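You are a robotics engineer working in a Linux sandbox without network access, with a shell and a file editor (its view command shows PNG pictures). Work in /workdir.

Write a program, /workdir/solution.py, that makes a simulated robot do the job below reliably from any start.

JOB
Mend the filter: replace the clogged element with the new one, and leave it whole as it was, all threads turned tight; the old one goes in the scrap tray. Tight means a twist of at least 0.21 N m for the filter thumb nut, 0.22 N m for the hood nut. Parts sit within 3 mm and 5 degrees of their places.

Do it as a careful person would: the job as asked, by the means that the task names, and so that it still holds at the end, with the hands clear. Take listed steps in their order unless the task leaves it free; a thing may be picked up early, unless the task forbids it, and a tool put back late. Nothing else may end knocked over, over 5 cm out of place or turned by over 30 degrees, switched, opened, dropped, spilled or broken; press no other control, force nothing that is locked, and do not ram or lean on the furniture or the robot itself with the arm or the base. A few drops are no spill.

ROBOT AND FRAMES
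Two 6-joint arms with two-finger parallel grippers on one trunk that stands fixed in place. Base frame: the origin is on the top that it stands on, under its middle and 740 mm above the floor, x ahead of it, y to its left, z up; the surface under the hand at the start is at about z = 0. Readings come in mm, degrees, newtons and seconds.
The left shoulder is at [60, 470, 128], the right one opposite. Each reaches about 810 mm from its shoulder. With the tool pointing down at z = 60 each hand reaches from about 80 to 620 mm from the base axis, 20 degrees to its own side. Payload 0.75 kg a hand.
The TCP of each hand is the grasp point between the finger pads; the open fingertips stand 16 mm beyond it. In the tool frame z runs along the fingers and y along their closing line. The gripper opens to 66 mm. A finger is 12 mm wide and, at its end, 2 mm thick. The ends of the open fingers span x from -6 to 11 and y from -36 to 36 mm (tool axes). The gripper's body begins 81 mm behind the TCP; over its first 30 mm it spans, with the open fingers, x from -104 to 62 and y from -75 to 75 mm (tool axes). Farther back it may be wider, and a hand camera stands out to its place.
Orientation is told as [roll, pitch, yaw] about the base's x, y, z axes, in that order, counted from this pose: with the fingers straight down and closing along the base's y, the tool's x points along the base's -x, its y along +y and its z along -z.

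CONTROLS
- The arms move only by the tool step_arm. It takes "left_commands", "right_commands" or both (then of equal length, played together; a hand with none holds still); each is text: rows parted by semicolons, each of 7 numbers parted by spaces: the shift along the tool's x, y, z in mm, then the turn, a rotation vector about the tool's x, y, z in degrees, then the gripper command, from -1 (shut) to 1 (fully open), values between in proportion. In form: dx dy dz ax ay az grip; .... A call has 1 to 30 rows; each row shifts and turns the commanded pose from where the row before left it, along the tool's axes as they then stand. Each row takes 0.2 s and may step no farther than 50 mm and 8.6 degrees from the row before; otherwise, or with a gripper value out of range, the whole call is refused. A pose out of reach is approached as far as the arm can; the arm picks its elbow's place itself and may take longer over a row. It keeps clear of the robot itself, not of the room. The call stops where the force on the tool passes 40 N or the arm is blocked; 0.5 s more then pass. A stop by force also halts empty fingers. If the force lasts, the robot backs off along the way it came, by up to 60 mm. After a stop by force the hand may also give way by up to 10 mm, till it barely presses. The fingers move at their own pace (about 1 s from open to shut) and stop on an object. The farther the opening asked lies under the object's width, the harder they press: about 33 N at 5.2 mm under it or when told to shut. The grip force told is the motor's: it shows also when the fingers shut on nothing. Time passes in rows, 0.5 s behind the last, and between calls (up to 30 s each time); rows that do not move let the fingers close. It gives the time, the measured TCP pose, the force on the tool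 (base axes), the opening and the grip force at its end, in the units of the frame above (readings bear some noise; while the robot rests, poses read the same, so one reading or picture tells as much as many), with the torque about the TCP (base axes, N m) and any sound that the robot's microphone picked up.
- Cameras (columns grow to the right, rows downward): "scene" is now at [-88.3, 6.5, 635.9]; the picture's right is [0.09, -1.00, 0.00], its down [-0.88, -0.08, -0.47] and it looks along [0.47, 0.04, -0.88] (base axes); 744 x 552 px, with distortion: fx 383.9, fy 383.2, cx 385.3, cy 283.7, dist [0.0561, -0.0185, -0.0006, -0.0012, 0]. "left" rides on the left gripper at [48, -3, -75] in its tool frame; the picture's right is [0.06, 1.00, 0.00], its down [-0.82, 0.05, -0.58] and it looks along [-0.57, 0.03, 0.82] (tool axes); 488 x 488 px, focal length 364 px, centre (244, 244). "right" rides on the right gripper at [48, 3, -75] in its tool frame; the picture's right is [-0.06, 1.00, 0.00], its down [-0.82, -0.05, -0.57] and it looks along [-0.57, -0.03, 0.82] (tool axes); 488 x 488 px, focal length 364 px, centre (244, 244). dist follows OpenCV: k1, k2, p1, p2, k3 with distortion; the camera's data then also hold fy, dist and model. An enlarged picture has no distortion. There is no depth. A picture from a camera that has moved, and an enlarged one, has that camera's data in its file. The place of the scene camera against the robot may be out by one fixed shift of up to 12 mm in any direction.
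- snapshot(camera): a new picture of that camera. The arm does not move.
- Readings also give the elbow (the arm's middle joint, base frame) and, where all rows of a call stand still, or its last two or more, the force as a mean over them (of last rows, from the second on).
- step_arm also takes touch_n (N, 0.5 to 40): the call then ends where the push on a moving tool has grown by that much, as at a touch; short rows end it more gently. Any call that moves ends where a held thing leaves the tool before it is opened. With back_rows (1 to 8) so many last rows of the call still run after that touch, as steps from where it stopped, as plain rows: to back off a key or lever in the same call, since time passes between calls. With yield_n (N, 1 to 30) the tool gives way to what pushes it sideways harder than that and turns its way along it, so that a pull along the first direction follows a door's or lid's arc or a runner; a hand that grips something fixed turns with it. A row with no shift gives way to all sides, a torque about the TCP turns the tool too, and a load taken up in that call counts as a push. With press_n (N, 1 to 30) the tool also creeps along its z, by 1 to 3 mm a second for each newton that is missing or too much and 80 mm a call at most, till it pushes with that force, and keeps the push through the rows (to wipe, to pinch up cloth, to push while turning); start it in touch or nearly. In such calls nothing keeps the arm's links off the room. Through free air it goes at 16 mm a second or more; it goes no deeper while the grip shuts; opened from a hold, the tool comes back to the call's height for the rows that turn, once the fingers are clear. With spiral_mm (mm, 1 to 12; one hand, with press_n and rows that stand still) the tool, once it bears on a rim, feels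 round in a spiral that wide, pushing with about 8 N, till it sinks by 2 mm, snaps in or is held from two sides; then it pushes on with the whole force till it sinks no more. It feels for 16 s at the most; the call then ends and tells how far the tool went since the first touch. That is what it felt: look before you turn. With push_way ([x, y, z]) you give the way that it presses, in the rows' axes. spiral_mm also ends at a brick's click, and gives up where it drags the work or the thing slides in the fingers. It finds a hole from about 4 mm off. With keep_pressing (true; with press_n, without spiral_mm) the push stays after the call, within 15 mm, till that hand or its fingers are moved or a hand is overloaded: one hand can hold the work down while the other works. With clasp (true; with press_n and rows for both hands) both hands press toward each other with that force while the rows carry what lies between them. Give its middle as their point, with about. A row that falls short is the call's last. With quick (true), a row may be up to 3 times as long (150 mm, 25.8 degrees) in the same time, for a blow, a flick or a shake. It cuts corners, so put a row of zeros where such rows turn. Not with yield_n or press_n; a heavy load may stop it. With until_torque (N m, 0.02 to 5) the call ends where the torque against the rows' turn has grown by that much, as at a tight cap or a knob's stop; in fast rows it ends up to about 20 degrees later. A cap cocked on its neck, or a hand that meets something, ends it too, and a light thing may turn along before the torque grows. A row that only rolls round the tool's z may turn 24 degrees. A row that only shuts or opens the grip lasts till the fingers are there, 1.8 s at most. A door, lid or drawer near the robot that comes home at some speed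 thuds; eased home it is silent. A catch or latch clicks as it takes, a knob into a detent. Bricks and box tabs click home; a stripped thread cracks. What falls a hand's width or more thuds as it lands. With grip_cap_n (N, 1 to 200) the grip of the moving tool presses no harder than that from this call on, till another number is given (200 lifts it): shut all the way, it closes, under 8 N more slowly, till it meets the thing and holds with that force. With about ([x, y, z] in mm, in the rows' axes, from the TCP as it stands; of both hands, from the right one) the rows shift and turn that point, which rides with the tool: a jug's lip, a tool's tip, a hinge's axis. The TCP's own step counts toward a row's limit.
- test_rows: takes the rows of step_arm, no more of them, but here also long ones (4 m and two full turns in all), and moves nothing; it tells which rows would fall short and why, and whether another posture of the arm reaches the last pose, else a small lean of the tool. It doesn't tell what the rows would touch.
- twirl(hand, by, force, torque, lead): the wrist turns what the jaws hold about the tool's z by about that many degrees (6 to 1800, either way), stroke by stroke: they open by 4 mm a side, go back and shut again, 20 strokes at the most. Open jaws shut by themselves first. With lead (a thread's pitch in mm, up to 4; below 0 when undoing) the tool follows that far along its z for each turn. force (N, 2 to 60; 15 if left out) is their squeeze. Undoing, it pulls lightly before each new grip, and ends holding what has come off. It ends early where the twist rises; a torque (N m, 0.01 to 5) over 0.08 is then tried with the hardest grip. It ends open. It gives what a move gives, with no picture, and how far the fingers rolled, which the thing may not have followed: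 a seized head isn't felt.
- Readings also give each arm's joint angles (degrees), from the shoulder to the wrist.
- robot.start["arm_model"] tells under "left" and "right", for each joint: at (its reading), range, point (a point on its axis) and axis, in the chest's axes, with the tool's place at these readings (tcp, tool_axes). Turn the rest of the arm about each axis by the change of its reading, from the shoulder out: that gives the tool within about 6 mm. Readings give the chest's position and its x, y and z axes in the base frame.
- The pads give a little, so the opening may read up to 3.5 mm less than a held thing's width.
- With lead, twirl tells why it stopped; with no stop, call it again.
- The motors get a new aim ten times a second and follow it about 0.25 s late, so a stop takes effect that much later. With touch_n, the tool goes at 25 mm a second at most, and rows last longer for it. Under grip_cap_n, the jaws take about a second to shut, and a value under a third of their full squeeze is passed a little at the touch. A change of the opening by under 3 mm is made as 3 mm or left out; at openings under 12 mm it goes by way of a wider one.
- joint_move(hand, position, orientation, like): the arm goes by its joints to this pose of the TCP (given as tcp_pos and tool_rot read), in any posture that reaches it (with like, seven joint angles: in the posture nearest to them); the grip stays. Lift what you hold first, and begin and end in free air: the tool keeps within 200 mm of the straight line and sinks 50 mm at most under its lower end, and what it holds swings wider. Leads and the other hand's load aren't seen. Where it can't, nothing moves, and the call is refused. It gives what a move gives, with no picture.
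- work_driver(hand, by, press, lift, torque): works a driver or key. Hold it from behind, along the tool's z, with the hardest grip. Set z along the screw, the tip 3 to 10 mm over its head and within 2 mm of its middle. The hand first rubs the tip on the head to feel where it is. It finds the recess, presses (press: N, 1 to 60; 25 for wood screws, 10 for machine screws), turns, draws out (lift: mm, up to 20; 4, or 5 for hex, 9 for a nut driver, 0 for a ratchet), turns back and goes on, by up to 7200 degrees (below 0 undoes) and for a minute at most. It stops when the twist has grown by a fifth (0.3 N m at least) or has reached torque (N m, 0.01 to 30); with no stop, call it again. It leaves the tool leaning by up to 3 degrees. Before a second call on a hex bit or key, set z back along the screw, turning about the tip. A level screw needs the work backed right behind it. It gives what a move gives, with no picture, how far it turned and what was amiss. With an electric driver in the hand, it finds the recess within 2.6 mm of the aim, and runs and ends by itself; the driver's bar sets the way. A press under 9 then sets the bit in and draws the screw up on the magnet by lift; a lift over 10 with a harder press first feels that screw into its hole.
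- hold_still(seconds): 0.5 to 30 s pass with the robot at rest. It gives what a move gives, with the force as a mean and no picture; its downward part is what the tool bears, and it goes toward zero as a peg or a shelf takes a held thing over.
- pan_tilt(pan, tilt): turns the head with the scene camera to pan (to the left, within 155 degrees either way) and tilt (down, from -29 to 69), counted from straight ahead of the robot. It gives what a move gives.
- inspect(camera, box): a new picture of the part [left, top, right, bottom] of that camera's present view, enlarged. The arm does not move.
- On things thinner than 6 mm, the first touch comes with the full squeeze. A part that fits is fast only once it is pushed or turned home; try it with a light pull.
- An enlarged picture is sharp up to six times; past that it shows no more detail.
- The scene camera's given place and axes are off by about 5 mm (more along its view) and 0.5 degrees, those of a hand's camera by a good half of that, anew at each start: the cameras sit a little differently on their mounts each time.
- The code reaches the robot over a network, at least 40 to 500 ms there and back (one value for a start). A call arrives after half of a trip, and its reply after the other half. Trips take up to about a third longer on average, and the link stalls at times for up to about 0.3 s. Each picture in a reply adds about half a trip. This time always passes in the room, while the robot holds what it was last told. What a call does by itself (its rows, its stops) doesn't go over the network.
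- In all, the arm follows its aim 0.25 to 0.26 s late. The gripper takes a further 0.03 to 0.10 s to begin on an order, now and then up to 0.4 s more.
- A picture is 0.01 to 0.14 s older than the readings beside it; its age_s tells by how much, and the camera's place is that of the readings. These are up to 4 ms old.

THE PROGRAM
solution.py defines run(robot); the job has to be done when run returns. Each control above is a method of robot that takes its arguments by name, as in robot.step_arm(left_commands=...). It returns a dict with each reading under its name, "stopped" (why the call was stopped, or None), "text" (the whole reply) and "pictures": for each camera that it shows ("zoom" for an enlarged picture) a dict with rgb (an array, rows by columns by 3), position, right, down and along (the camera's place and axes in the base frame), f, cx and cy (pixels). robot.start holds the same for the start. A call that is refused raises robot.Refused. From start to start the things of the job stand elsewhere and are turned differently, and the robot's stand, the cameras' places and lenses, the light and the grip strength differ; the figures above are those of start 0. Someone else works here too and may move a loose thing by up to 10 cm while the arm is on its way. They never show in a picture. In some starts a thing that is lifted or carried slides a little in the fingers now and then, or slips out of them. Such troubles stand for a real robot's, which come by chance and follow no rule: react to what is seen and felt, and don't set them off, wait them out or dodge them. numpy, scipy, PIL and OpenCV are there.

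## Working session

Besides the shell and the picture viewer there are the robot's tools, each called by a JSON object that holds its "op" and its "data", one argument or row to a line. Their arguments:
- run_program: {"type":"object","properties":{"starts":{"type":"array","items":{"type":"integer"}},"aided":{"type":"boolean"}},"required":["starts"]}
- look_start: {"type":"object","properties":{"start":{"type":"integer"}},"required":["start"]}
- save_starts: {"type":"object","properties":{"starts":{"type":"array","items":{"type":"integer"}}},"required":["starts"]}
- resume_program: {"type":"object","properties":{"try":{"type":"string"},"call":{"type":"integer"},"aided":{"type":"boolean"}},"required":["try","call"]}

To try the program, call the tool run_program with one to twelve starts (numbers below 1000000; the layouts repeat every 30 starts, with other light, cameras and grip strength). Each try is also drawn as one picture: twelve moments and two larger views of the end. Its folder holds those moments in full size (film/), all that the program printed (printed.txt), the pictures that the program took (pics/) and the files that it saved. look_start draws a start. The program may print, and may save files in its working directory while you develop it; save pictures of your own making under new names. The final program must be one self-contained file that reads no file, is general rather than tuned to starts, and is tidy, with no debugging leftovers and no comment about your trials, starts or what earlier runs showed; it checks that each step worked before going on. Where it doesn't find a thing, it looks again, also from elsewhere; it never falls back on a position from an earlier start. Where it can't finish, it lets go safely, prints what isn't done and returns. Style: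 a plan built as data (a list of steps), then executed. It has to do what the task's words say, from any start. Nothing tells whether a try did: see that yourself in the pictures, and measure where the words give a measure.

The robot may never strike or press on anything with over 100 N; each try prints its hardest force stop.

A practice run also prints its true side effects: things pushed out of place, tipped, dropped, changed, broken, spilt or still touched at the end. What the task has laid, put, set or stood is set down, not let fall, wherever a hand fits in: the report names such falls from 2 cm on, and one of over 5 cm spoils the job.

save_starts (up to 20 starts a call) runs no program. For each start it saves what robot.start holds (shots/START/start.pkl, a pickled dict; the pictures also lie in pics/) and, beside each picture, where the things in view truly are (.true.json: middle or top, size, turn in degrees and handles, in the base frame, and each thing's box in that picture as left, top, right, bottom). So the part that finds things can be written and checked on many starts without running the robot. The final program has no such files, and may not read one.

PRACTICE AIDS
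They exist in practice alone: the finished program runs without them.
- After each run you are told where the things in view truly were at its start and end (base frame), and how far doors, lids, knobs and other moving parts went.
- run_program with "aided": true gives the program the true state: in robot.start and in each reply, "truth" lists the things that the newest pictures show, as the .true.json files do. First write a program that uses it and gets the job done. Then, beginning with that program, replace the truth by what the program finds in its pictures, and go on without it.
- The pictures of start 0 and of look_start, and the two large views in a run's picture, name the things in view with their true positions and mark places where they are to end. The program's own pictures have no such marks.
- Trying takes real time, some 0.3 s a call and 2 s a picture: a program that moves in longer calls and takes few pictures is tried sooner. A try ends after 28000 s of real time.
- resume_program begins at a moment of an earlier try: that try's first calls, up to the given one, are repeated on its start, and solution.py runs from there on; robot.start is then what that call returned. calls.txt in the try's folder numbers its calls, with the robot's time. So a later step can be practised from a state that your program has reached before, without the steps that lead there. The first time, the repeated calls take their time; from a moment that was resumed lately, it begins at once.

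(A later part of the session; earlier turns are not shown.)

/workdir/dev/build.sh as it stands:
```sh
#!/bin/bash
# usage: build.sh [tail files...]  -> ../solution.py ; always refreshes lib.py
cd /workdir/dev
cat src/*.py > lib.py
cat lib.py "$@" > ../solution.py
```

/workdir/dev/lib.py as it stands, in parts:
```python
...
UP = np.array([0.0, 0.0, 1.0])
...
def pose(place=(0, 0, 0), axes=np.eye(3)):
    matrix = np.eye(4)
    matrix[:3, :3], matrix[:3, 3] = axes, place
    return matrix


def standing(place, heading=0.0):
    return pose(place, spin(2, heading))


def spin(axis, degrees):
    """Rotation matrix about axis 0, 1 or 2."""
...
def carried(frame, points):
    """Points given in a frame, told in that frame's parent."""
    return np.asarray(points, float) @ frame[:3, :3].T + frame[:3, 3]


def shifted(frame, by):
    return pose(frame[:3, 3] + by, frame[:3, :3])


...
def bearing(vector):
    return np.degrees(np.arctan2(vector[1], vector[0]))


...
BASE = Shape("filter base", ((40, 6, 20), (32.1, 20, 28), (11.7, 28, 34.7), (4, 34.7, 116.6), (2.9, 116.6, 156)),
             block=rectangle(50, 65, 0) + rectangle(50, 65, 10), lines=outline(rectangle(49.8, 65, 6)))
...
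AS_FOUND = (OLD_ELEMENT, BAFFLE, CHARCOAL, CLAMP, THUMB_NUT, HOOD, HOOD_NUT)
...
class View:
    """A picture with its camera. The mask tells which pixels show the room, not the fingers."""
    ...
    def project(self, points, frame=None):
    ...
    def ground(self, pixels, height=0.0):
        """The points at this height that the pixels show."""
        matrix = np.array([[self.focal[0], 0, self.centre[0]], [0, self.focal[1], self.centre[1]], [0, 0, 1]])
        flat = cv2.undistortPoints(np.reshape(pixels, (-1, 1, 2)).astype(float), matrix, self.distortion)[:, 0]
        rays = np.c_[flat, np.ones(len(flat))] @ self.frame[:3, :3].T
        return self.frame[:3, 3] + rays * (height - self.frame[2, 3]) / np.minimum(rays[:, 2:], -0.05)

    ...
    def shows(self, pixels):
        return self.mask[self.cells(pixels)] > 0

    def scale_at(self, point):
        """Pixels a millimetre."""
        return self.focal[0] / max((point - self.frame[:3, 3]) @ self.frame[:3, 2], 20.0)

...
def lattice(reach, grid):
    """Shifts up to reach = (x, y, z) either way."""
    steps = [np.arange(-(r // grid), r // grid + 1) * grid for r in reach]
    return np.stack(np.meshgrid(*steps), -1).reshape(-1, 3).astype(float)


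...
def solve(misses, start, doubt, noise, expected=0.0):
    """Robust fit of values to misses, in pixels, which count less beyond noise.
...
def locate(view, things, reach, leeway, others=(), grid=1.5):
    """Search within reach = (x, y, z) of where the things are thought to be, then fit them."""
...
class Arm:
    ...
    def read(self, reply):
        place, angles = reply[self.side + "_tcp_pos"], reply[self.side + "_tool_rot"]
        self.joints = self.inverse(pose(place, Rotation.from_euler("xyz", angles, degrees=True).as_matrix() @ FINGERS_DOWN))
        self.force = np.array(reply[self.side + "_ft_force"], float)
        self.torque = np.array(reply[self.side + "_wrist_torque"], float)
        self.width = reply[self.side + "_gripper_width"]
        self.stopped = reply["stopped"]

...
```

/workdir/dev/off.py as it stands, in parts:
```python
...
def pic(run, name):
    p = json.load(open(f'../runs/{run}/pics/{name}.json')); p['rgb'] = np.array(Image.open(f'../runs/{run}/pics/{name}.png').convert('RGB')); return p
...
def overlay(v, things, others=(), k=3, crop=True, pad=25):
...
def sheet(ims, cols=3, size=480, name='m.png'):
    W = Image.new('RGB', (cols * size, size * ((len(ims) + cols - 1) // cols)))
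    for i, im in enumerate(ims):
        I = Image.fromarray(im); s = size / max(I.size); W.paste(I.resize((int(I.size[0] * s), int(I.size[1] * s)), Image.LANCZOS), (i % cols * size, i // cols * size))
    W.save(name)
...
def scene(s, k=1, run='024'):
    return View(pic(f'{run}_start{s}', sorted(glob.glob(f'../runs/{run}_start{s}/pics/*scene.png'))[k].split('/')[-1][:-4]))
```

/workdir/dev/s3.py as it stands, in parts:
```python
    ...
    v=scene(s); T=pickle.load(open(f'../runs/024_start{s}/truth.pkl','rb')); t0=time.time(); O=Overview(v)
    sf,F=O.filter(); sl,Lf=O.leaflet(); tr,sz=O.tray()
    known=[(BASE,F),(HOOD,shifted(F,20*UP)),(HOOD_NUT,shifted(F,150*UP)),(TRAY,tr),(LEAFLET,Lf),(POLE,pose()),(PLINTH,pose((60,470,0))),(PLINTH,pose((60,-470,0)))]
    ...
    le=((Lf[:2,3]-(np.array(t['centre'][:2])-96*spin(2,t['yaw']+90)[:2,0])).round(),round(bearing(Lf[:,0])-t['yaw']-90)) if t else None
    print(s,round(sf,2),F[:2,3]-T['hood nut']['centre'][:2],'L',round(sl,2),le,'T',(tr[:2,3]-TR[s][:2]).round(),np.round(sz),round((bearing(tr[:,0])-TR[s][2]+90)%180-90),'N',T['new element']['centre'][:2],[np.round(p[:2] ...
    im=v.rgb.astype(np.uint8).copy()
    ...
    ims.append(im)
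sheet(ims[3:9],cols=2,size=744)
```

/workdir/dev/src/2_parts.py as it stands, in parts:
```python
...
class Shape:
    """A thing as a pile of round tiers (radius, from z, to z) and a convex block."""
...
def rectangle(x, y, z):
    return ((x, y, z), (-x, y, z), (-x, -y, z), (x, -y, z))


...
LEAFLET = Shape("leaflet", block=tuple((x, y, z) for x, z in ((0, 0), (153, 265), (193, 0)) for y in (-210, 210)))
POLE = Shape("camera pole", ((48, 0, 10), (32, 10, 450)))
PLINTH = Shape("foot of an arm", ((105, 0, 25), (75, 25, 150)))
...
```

View /workdir/dev/m.png

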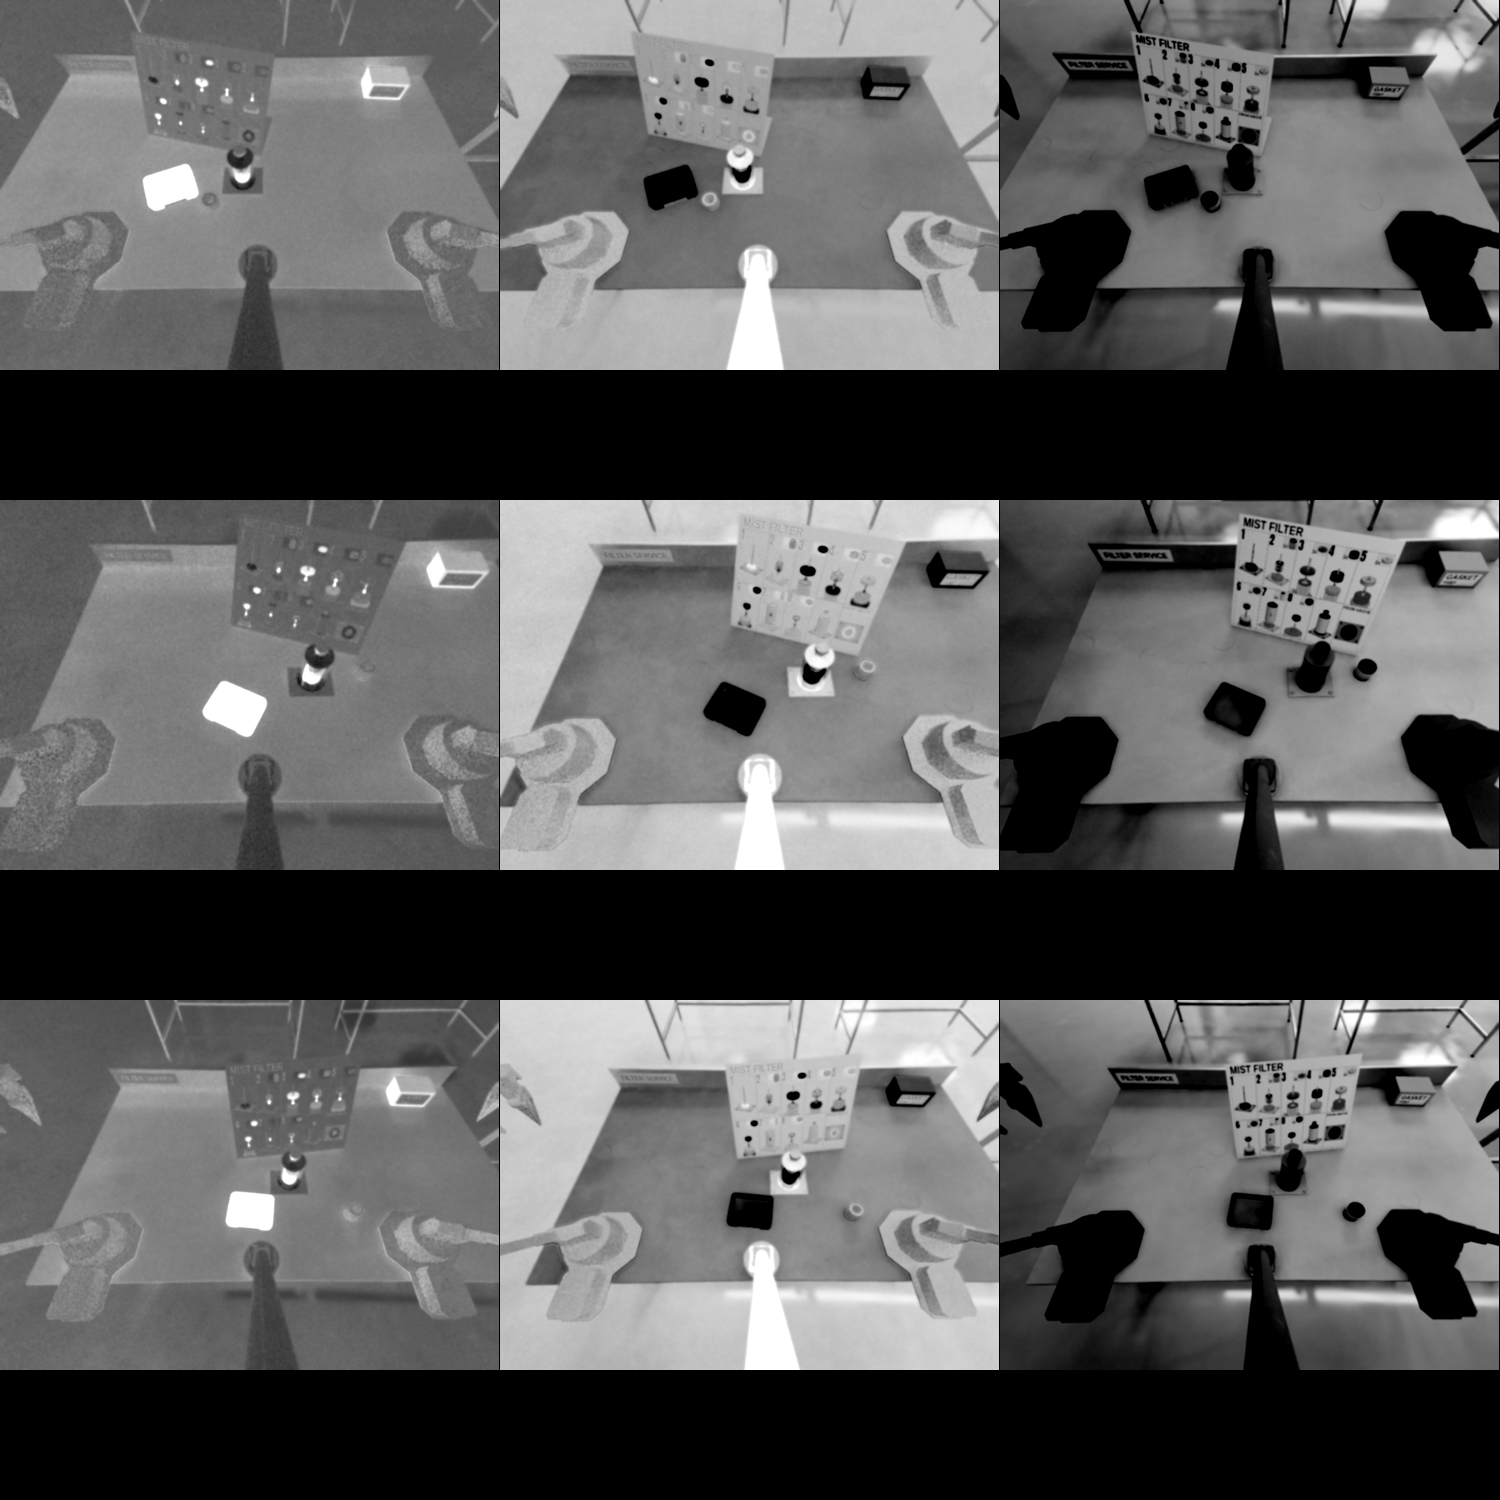

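```bash
cd /workdir/dev && python3 - <<'EOF'
import re
p='src/2_parts.py'; s=open(p).read()
s=s.replace('POLE = Shape("camera pole", ((48, 0, 10), (32, 10, 450)))','POLE = Shape("camera pole", ((48, 0, 12),), block=rectangle(32, 32, 0) + tuple((x - 140, y, z) for x, y, z in rectangle(32, 32, 600)))')
open(p,'w').write(s)
EOF
cat > src/5_bench.py <<'EOF'

# ---------------------------------------------------------------- the bench

TABLE_MIDDLE, TABLE_REACH = np.array([290.0, 0, 0]), (360, 560, 0)


class Overview:
    """A view's pixels sorted by colour into bare table, the red of the tray, and the rest."""

    def __init__(self, view):
        self.view = view
        red, green, blue = np.moveaxis(np.log(cv2.GaussianBlur(view.rgb, (0, 0), 1.3) + 10), 2, 0)
        tone = np.stack([blue - red, green - (red + blue) / 2, green], -1)
        tone -= self.table_tone(tone)
        self.pale = tone[..., 0]
        self.bare = (np.abs(self.pale) < 0.06) & (np.abs(tone[..., 1]) < 0.04) & (tone[..., 2] > -0.55)
        self.red = (self.pale < -0.4) & (tone[..., 1] < -0.2)

    def table_tone(self, tone):
        """The table's colour, which changes slowly over the picture."""
        down, right = np.indices(tone.shape[:2]) / 250 - 1
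        terms = np.stack([right ** 0, right, down, right * down, right ** 2, down ** 2], -1)
        pixels = self.view.project(TABLE_MIDDLE + lattice((280, 480, 0), 8))
        cells = self.view.cells(pixels[self.view.shows(pixels)])
        tone, near = tone[cells], terms[cells]
        factors = np.outer(np.eye(6)[0], np.median(tone, 0))
        for _ in range(4):
            misses = tone - near @ factors
            weights = np.exp(-np.square(misses / [0.04, 0.03, 0.3]).sum(1))
            factors += np.linalg.solve(near.T * weights @ near + 5 * np.eye(6), near.T * weights @ misses)
        return terms @ factors

    def at(self, image, points):
        return image[self.view.cells(self.view.project(points))]

    def best_frame(self, score, points, places, headings):
        """The standing frame whose points, given in its own axes, score best, and that score."""
        scores = np.array([score(points @ spin(2, heading).T + places[:, None, None]) for heading in headings])
        heading, place = np.unravel_index(scores.argmax(), scores.shape)
        return standing(places[place], headings[heading]), scores.max()

    def filter(self):
        """Where the filter's plate and column show with bare table round them."""
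        rim = np.array([point for point in lattice((40, 56, 0), 8) if point[0] == -40 or abs(point[1]) == 56])
        column = np.linspace(20 * UP, 150 * UP, len(rim))

        def score(points):
            bare = self.at(self.bare, points).mean(2)
            return (1 - bare[:, 0]) * (1 - bare[:, 1]) * bare[:, 2] * (1 - self.at(self.red, points).mean((1, 2))) ** 4

        return self.best_frame(score, np.array([rim + 6 * UP, column, rim * 1.45]), TABLE_MIDDLE + lattice((250, 400, 0), 6), [0])

    def leaflet(self):
        """Where the sheet's foot and sides show paler than the table beside them."""
        def rim(inset):
            slant = np.array([0.5, 0, 0.866])
            foot = [inset * slant + [0, y, 0] for y in range(-200, 201, 20)]
            return foot + [up * slant + [0, side * (210 - inset), 0] for up in range(20, 160, 20) for side in (-1, 1)]

        def score(points):
            pale = self.at(self.pale, points)
            return (np.clip((pale[:, 0] - pale[:, 1]) / 0.08, 0, 1) * (np.abs(pale[:, 1]) < 0.08)).mean(1)

        rough, _ = self.best_frame(score, np.array([rim(16), rim(-16)]), [500, 0, 0] + lattice((250, 450, 0), 14), range(-44, 45, 4))
        return self.best_frame(score, np.array([rim(5), rim(-5)]), rough[:3, 3] + lattice((24, 24, 0), 3), bearing(rough[:, 0]) + np.arange(-5, 6))

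    def tray(self):
        """Where the tray's rim shows red with no red beside it."""
        rim = np.array([point for point in lattice((60, 45, 0), 15) if abs(point[0]) == 60 or abs(point[1]) == 45])
        pixels = np.argwhere(self.red & (self.view.mask > 0))[:, ::-1]
        if len(pixels) < 50:
            return pose(), 0.0

        def score(points):
            red, shown = self.at(self.red, points), self.at(self.view.mask, points) > 0
            share = (red * shown).sum(2) / np.maximum(shown.sum(2), 0.5 * len(rim))
            return share[:, 0] - share[:, 1]

        middle = np.median(self.view.ground(pixels, 20), 0) * [1, 1, 0]
        rims = np.array([rim * [1.05, 1.07, 0], rim * [1.35, 1.47, 0]]) + 28 * UP
        return self.best_frame(score, rims, middle + lattice((64, 64, 0), 4), range(0, 180, 5))

    def strays(self, known):
        """Places of small things on the table other than the known ones, each a (shape, frame)."""
        view = self.view
        solid = (~self.bare & ~self.red & (view.mask > 0)).astype(np.uint8)
        for shape, frame in known:
            corners = cv2.convexHull(np.rint(view.project(carried(frame, shape.hull))).astype(np.int32))
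            cv2.fillConvexPoly(solid, corners, 0)
            cv2.polylines(solid, [corners], True, 0, 5)
        solid = cv2.morphologyEx(cv2.morphologyEx(solid, cv2.MORPH_CLOSE, np.ones((3, 3))), cv2.MORPH_OPEN, np.ones((5, 5)))
        _, _, sizes, middles = cv2.connectedComponentsWithStats(solid)
        places = view.ground(middles[1:], 10) * [1, 1, 0]
        return [place for place, area in zip(places, sizes[1:, cv2.CC_STAT_AREA])
                if 14 < np.sqrt(area) / view.scale_at(place) < 140 and np.all(np.abs(place - TABLE_MIDDLE) <= TABLE_REACH)]
EOF
sed -i 's/sf,F=O.filter(); sl,Lf=O.leaflet(); tr,sz=O.tray()/F,sf=O.filter(); Lf,sl=O.leaflet(); tr,sz=O.tray()/; s/np.round(sz),/round(sz,2),/; s/ims\[3:9\],cols=2,size=744/ims[4:8],cols=2,size=744/' s3.py
./build.sh; python3 s3.py
```

```text
31 0.97 [ 2. -6.] L 0.67 (array([17.,  2.]), 1) T [ 0. -2.] 1.0 -4 N [296.0, -308.0] [[327, -331], [53, -19], [-39, -401], [-57, 263], [-66, 327]] 0.7
33 1.0 [-14.  -6.] L 0.85 (array([-4., -3.]), 1) T [-9. -7.] 1.0 -3 N [164.0, -207.0] [[171, -223]] 0.6
38 1.0 [-4. -4.] L 0.9 None T [-4. -0.] 1.0 -3 N [475.0, -133.0] [[505, -135]] 0.6
40 1.0 [-10.  -4.] L 0.78 None T [-4.  5.] 1.0 -6 N [296.0, -173.0] [[314, -181]] 0.6
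42 1.0 [-4. -6.] L 0.83 (array([ 3., -1.]), 1) T [-4. -3.] 1.0 -7 N [127.0, 39.0] [[136, 43]] 0.7
43 1.0 [ 8. -8.] L 0.61 (array([20.,  7.]), 1) T [9. 1.] 1.0 -3 N [184.0, 143.0] [[212, 154], [57, 5]] 0.6
51 0.86 [ 20. -14.] L 0.66 (array([17., -5.]), 1) T [  4. -11.] 1.0 -4 N [148.0, -297.0] [[161, -318], [49, -33]] 0.7
53 1.0 [ -4. -14.] L 0.8 (array([ 10., -11.]), -2) T [ -0. -11.] 1.0 -5 N [189.0, -320.0] [[205, -349]] 0.6
56 1.0 [ -8. -10.] L 0.86 (array([-1., -5.]), -1) T [-2. -4.] 1.0 -7 N [110.0, -205.0] [[114, -216]] 0.6
59 1.0 [-16. -14.] L 0.87 (array([-5., -9.]), 2) T [-15. -11.] 1.0 -3 N [177.0, -83.0] [[177, -95]] 0.6
```

```bash
cd /workdir/dev && python3 - <<'EOF'
p='src/5_bench.py'; s=open(p).read()
old=s[s.index("        heading, place = np.unravel_index"):s.index("    def filter(self)")]
new='''        weights = np.exp((scores - scores.max()) / 0.01)
        best = weights.sum(1).argmax()
        return standing(np.average(places, 0, weights[best]), headings[best]), scores.max()

'''
s=s.replace(old,new); open(p,'w').write(s)
EOF
./build.sh; ls ../runs/024_start31/pics; cat > s5.py <<'EOF'
from off import *
import time
ims=[]
for s in [31,33,38,40,42,43,51,53,56,59]:
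    v=scene(s); T=pickle.load(open(f'../runs/024_start{s}/truth.pkl','rb')); O=Overview(v); F,_=O.filter(); t0=time.time()
    z=View(pic(f'024_start{s}', sorted(glob.glob(f'../runs/024_start{s}/pics/*zoom*.png'))[0].split('/')[-1][:-4]))
    whole=lambda F:[(BASE,F)]+[(p,shifted(F,p.seat*UP)) for p in AS_FOUND]
    out=[]
    for vv in (v,z):
        th=whole(F); mv,sh=locate(vv,[th[0]]+th[-2:],(15,15,0),(8,8,10,.3,.3,3),th[1:-2],2.0)
        G=mv@F; out+= [round(sh,2), (G[:3,3]-np.r_[T['hood nut']['centre'][:2],0]).round(1), round(bearing(G[:,0]),1)]
    print(s,(F[:2,3]-T['hood nut']['centre'][:2]).round(),*out,round(time.time()-t0,1))
    th=whole(G); ims.append(overlay(z,[th[0]]+th[-2:],th[1:-2]))
sheet(ims,cols=5,size=300)
EOF
python3 s5.py
```

```text
000_left.json
000_left.png
000_right.json
000_right.png
000_scene.json
000_scene.png
008_scene.json
008_scene.png
009_zoom.json
009_zoom.png
011_scene.json
011_scene.png
013_scene.json
013_scene.png
31 [ 4. -2.] 0.76 [ 5.4 -2.2  5.3] 0.7 0.74 [ 3.6 -1.9  6.9] 0.4 0.1
33 [-8. -6.] 0.81 [-5.5 -4.  -1.4] 0.4 0.71 [-6.9 -3.7 -0.5] 0.5 0.1
38 [-3.  3.] 0.73 [-0.6  3.4 -2.4] -1.6 0.69 [-0.   3.3 -2.9] 0.9 0.1
40 [-4.  2.] 0.8 [-6.6  3.8  7.5] -0.2 0.74 [-5.9  3.4  6.9] 0.5 0.1
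42 [ 1. -0.] 0.78 [-1.4  0.8  4.4] -0.2 0.7 [-2.5  1.   4.7] -0.3 0.1
43 [11. -5.] 0.82 [11.6  1.8  4.1] -0.2 0.76 [9.3 1.3 6.5] -0.0 0.1
51 [ 18. -14.] 0.77 [ 6.1 -8.8  9.8] 0.9 0.74 [ 3.4 -8.2 12.8] 0.5 0.1
53 [ -1. -12.] 0.85 [ 0.5 -7.5  6.9] -0.5 0.76 [-0.3 -7.6  7.9] -0.5 0.1
56 [-4. -5.] 0.85 [-1.3 -3.4  0.8] -0.1 0.73 [-2.  -3.1  1.1] -0.2 0.1
59 [-14. -10.] 0.82 [-8.9 -8.5  2.7] -0.0 0.75 [-11.2  -8.7   4.2] 0.2 0.1
```

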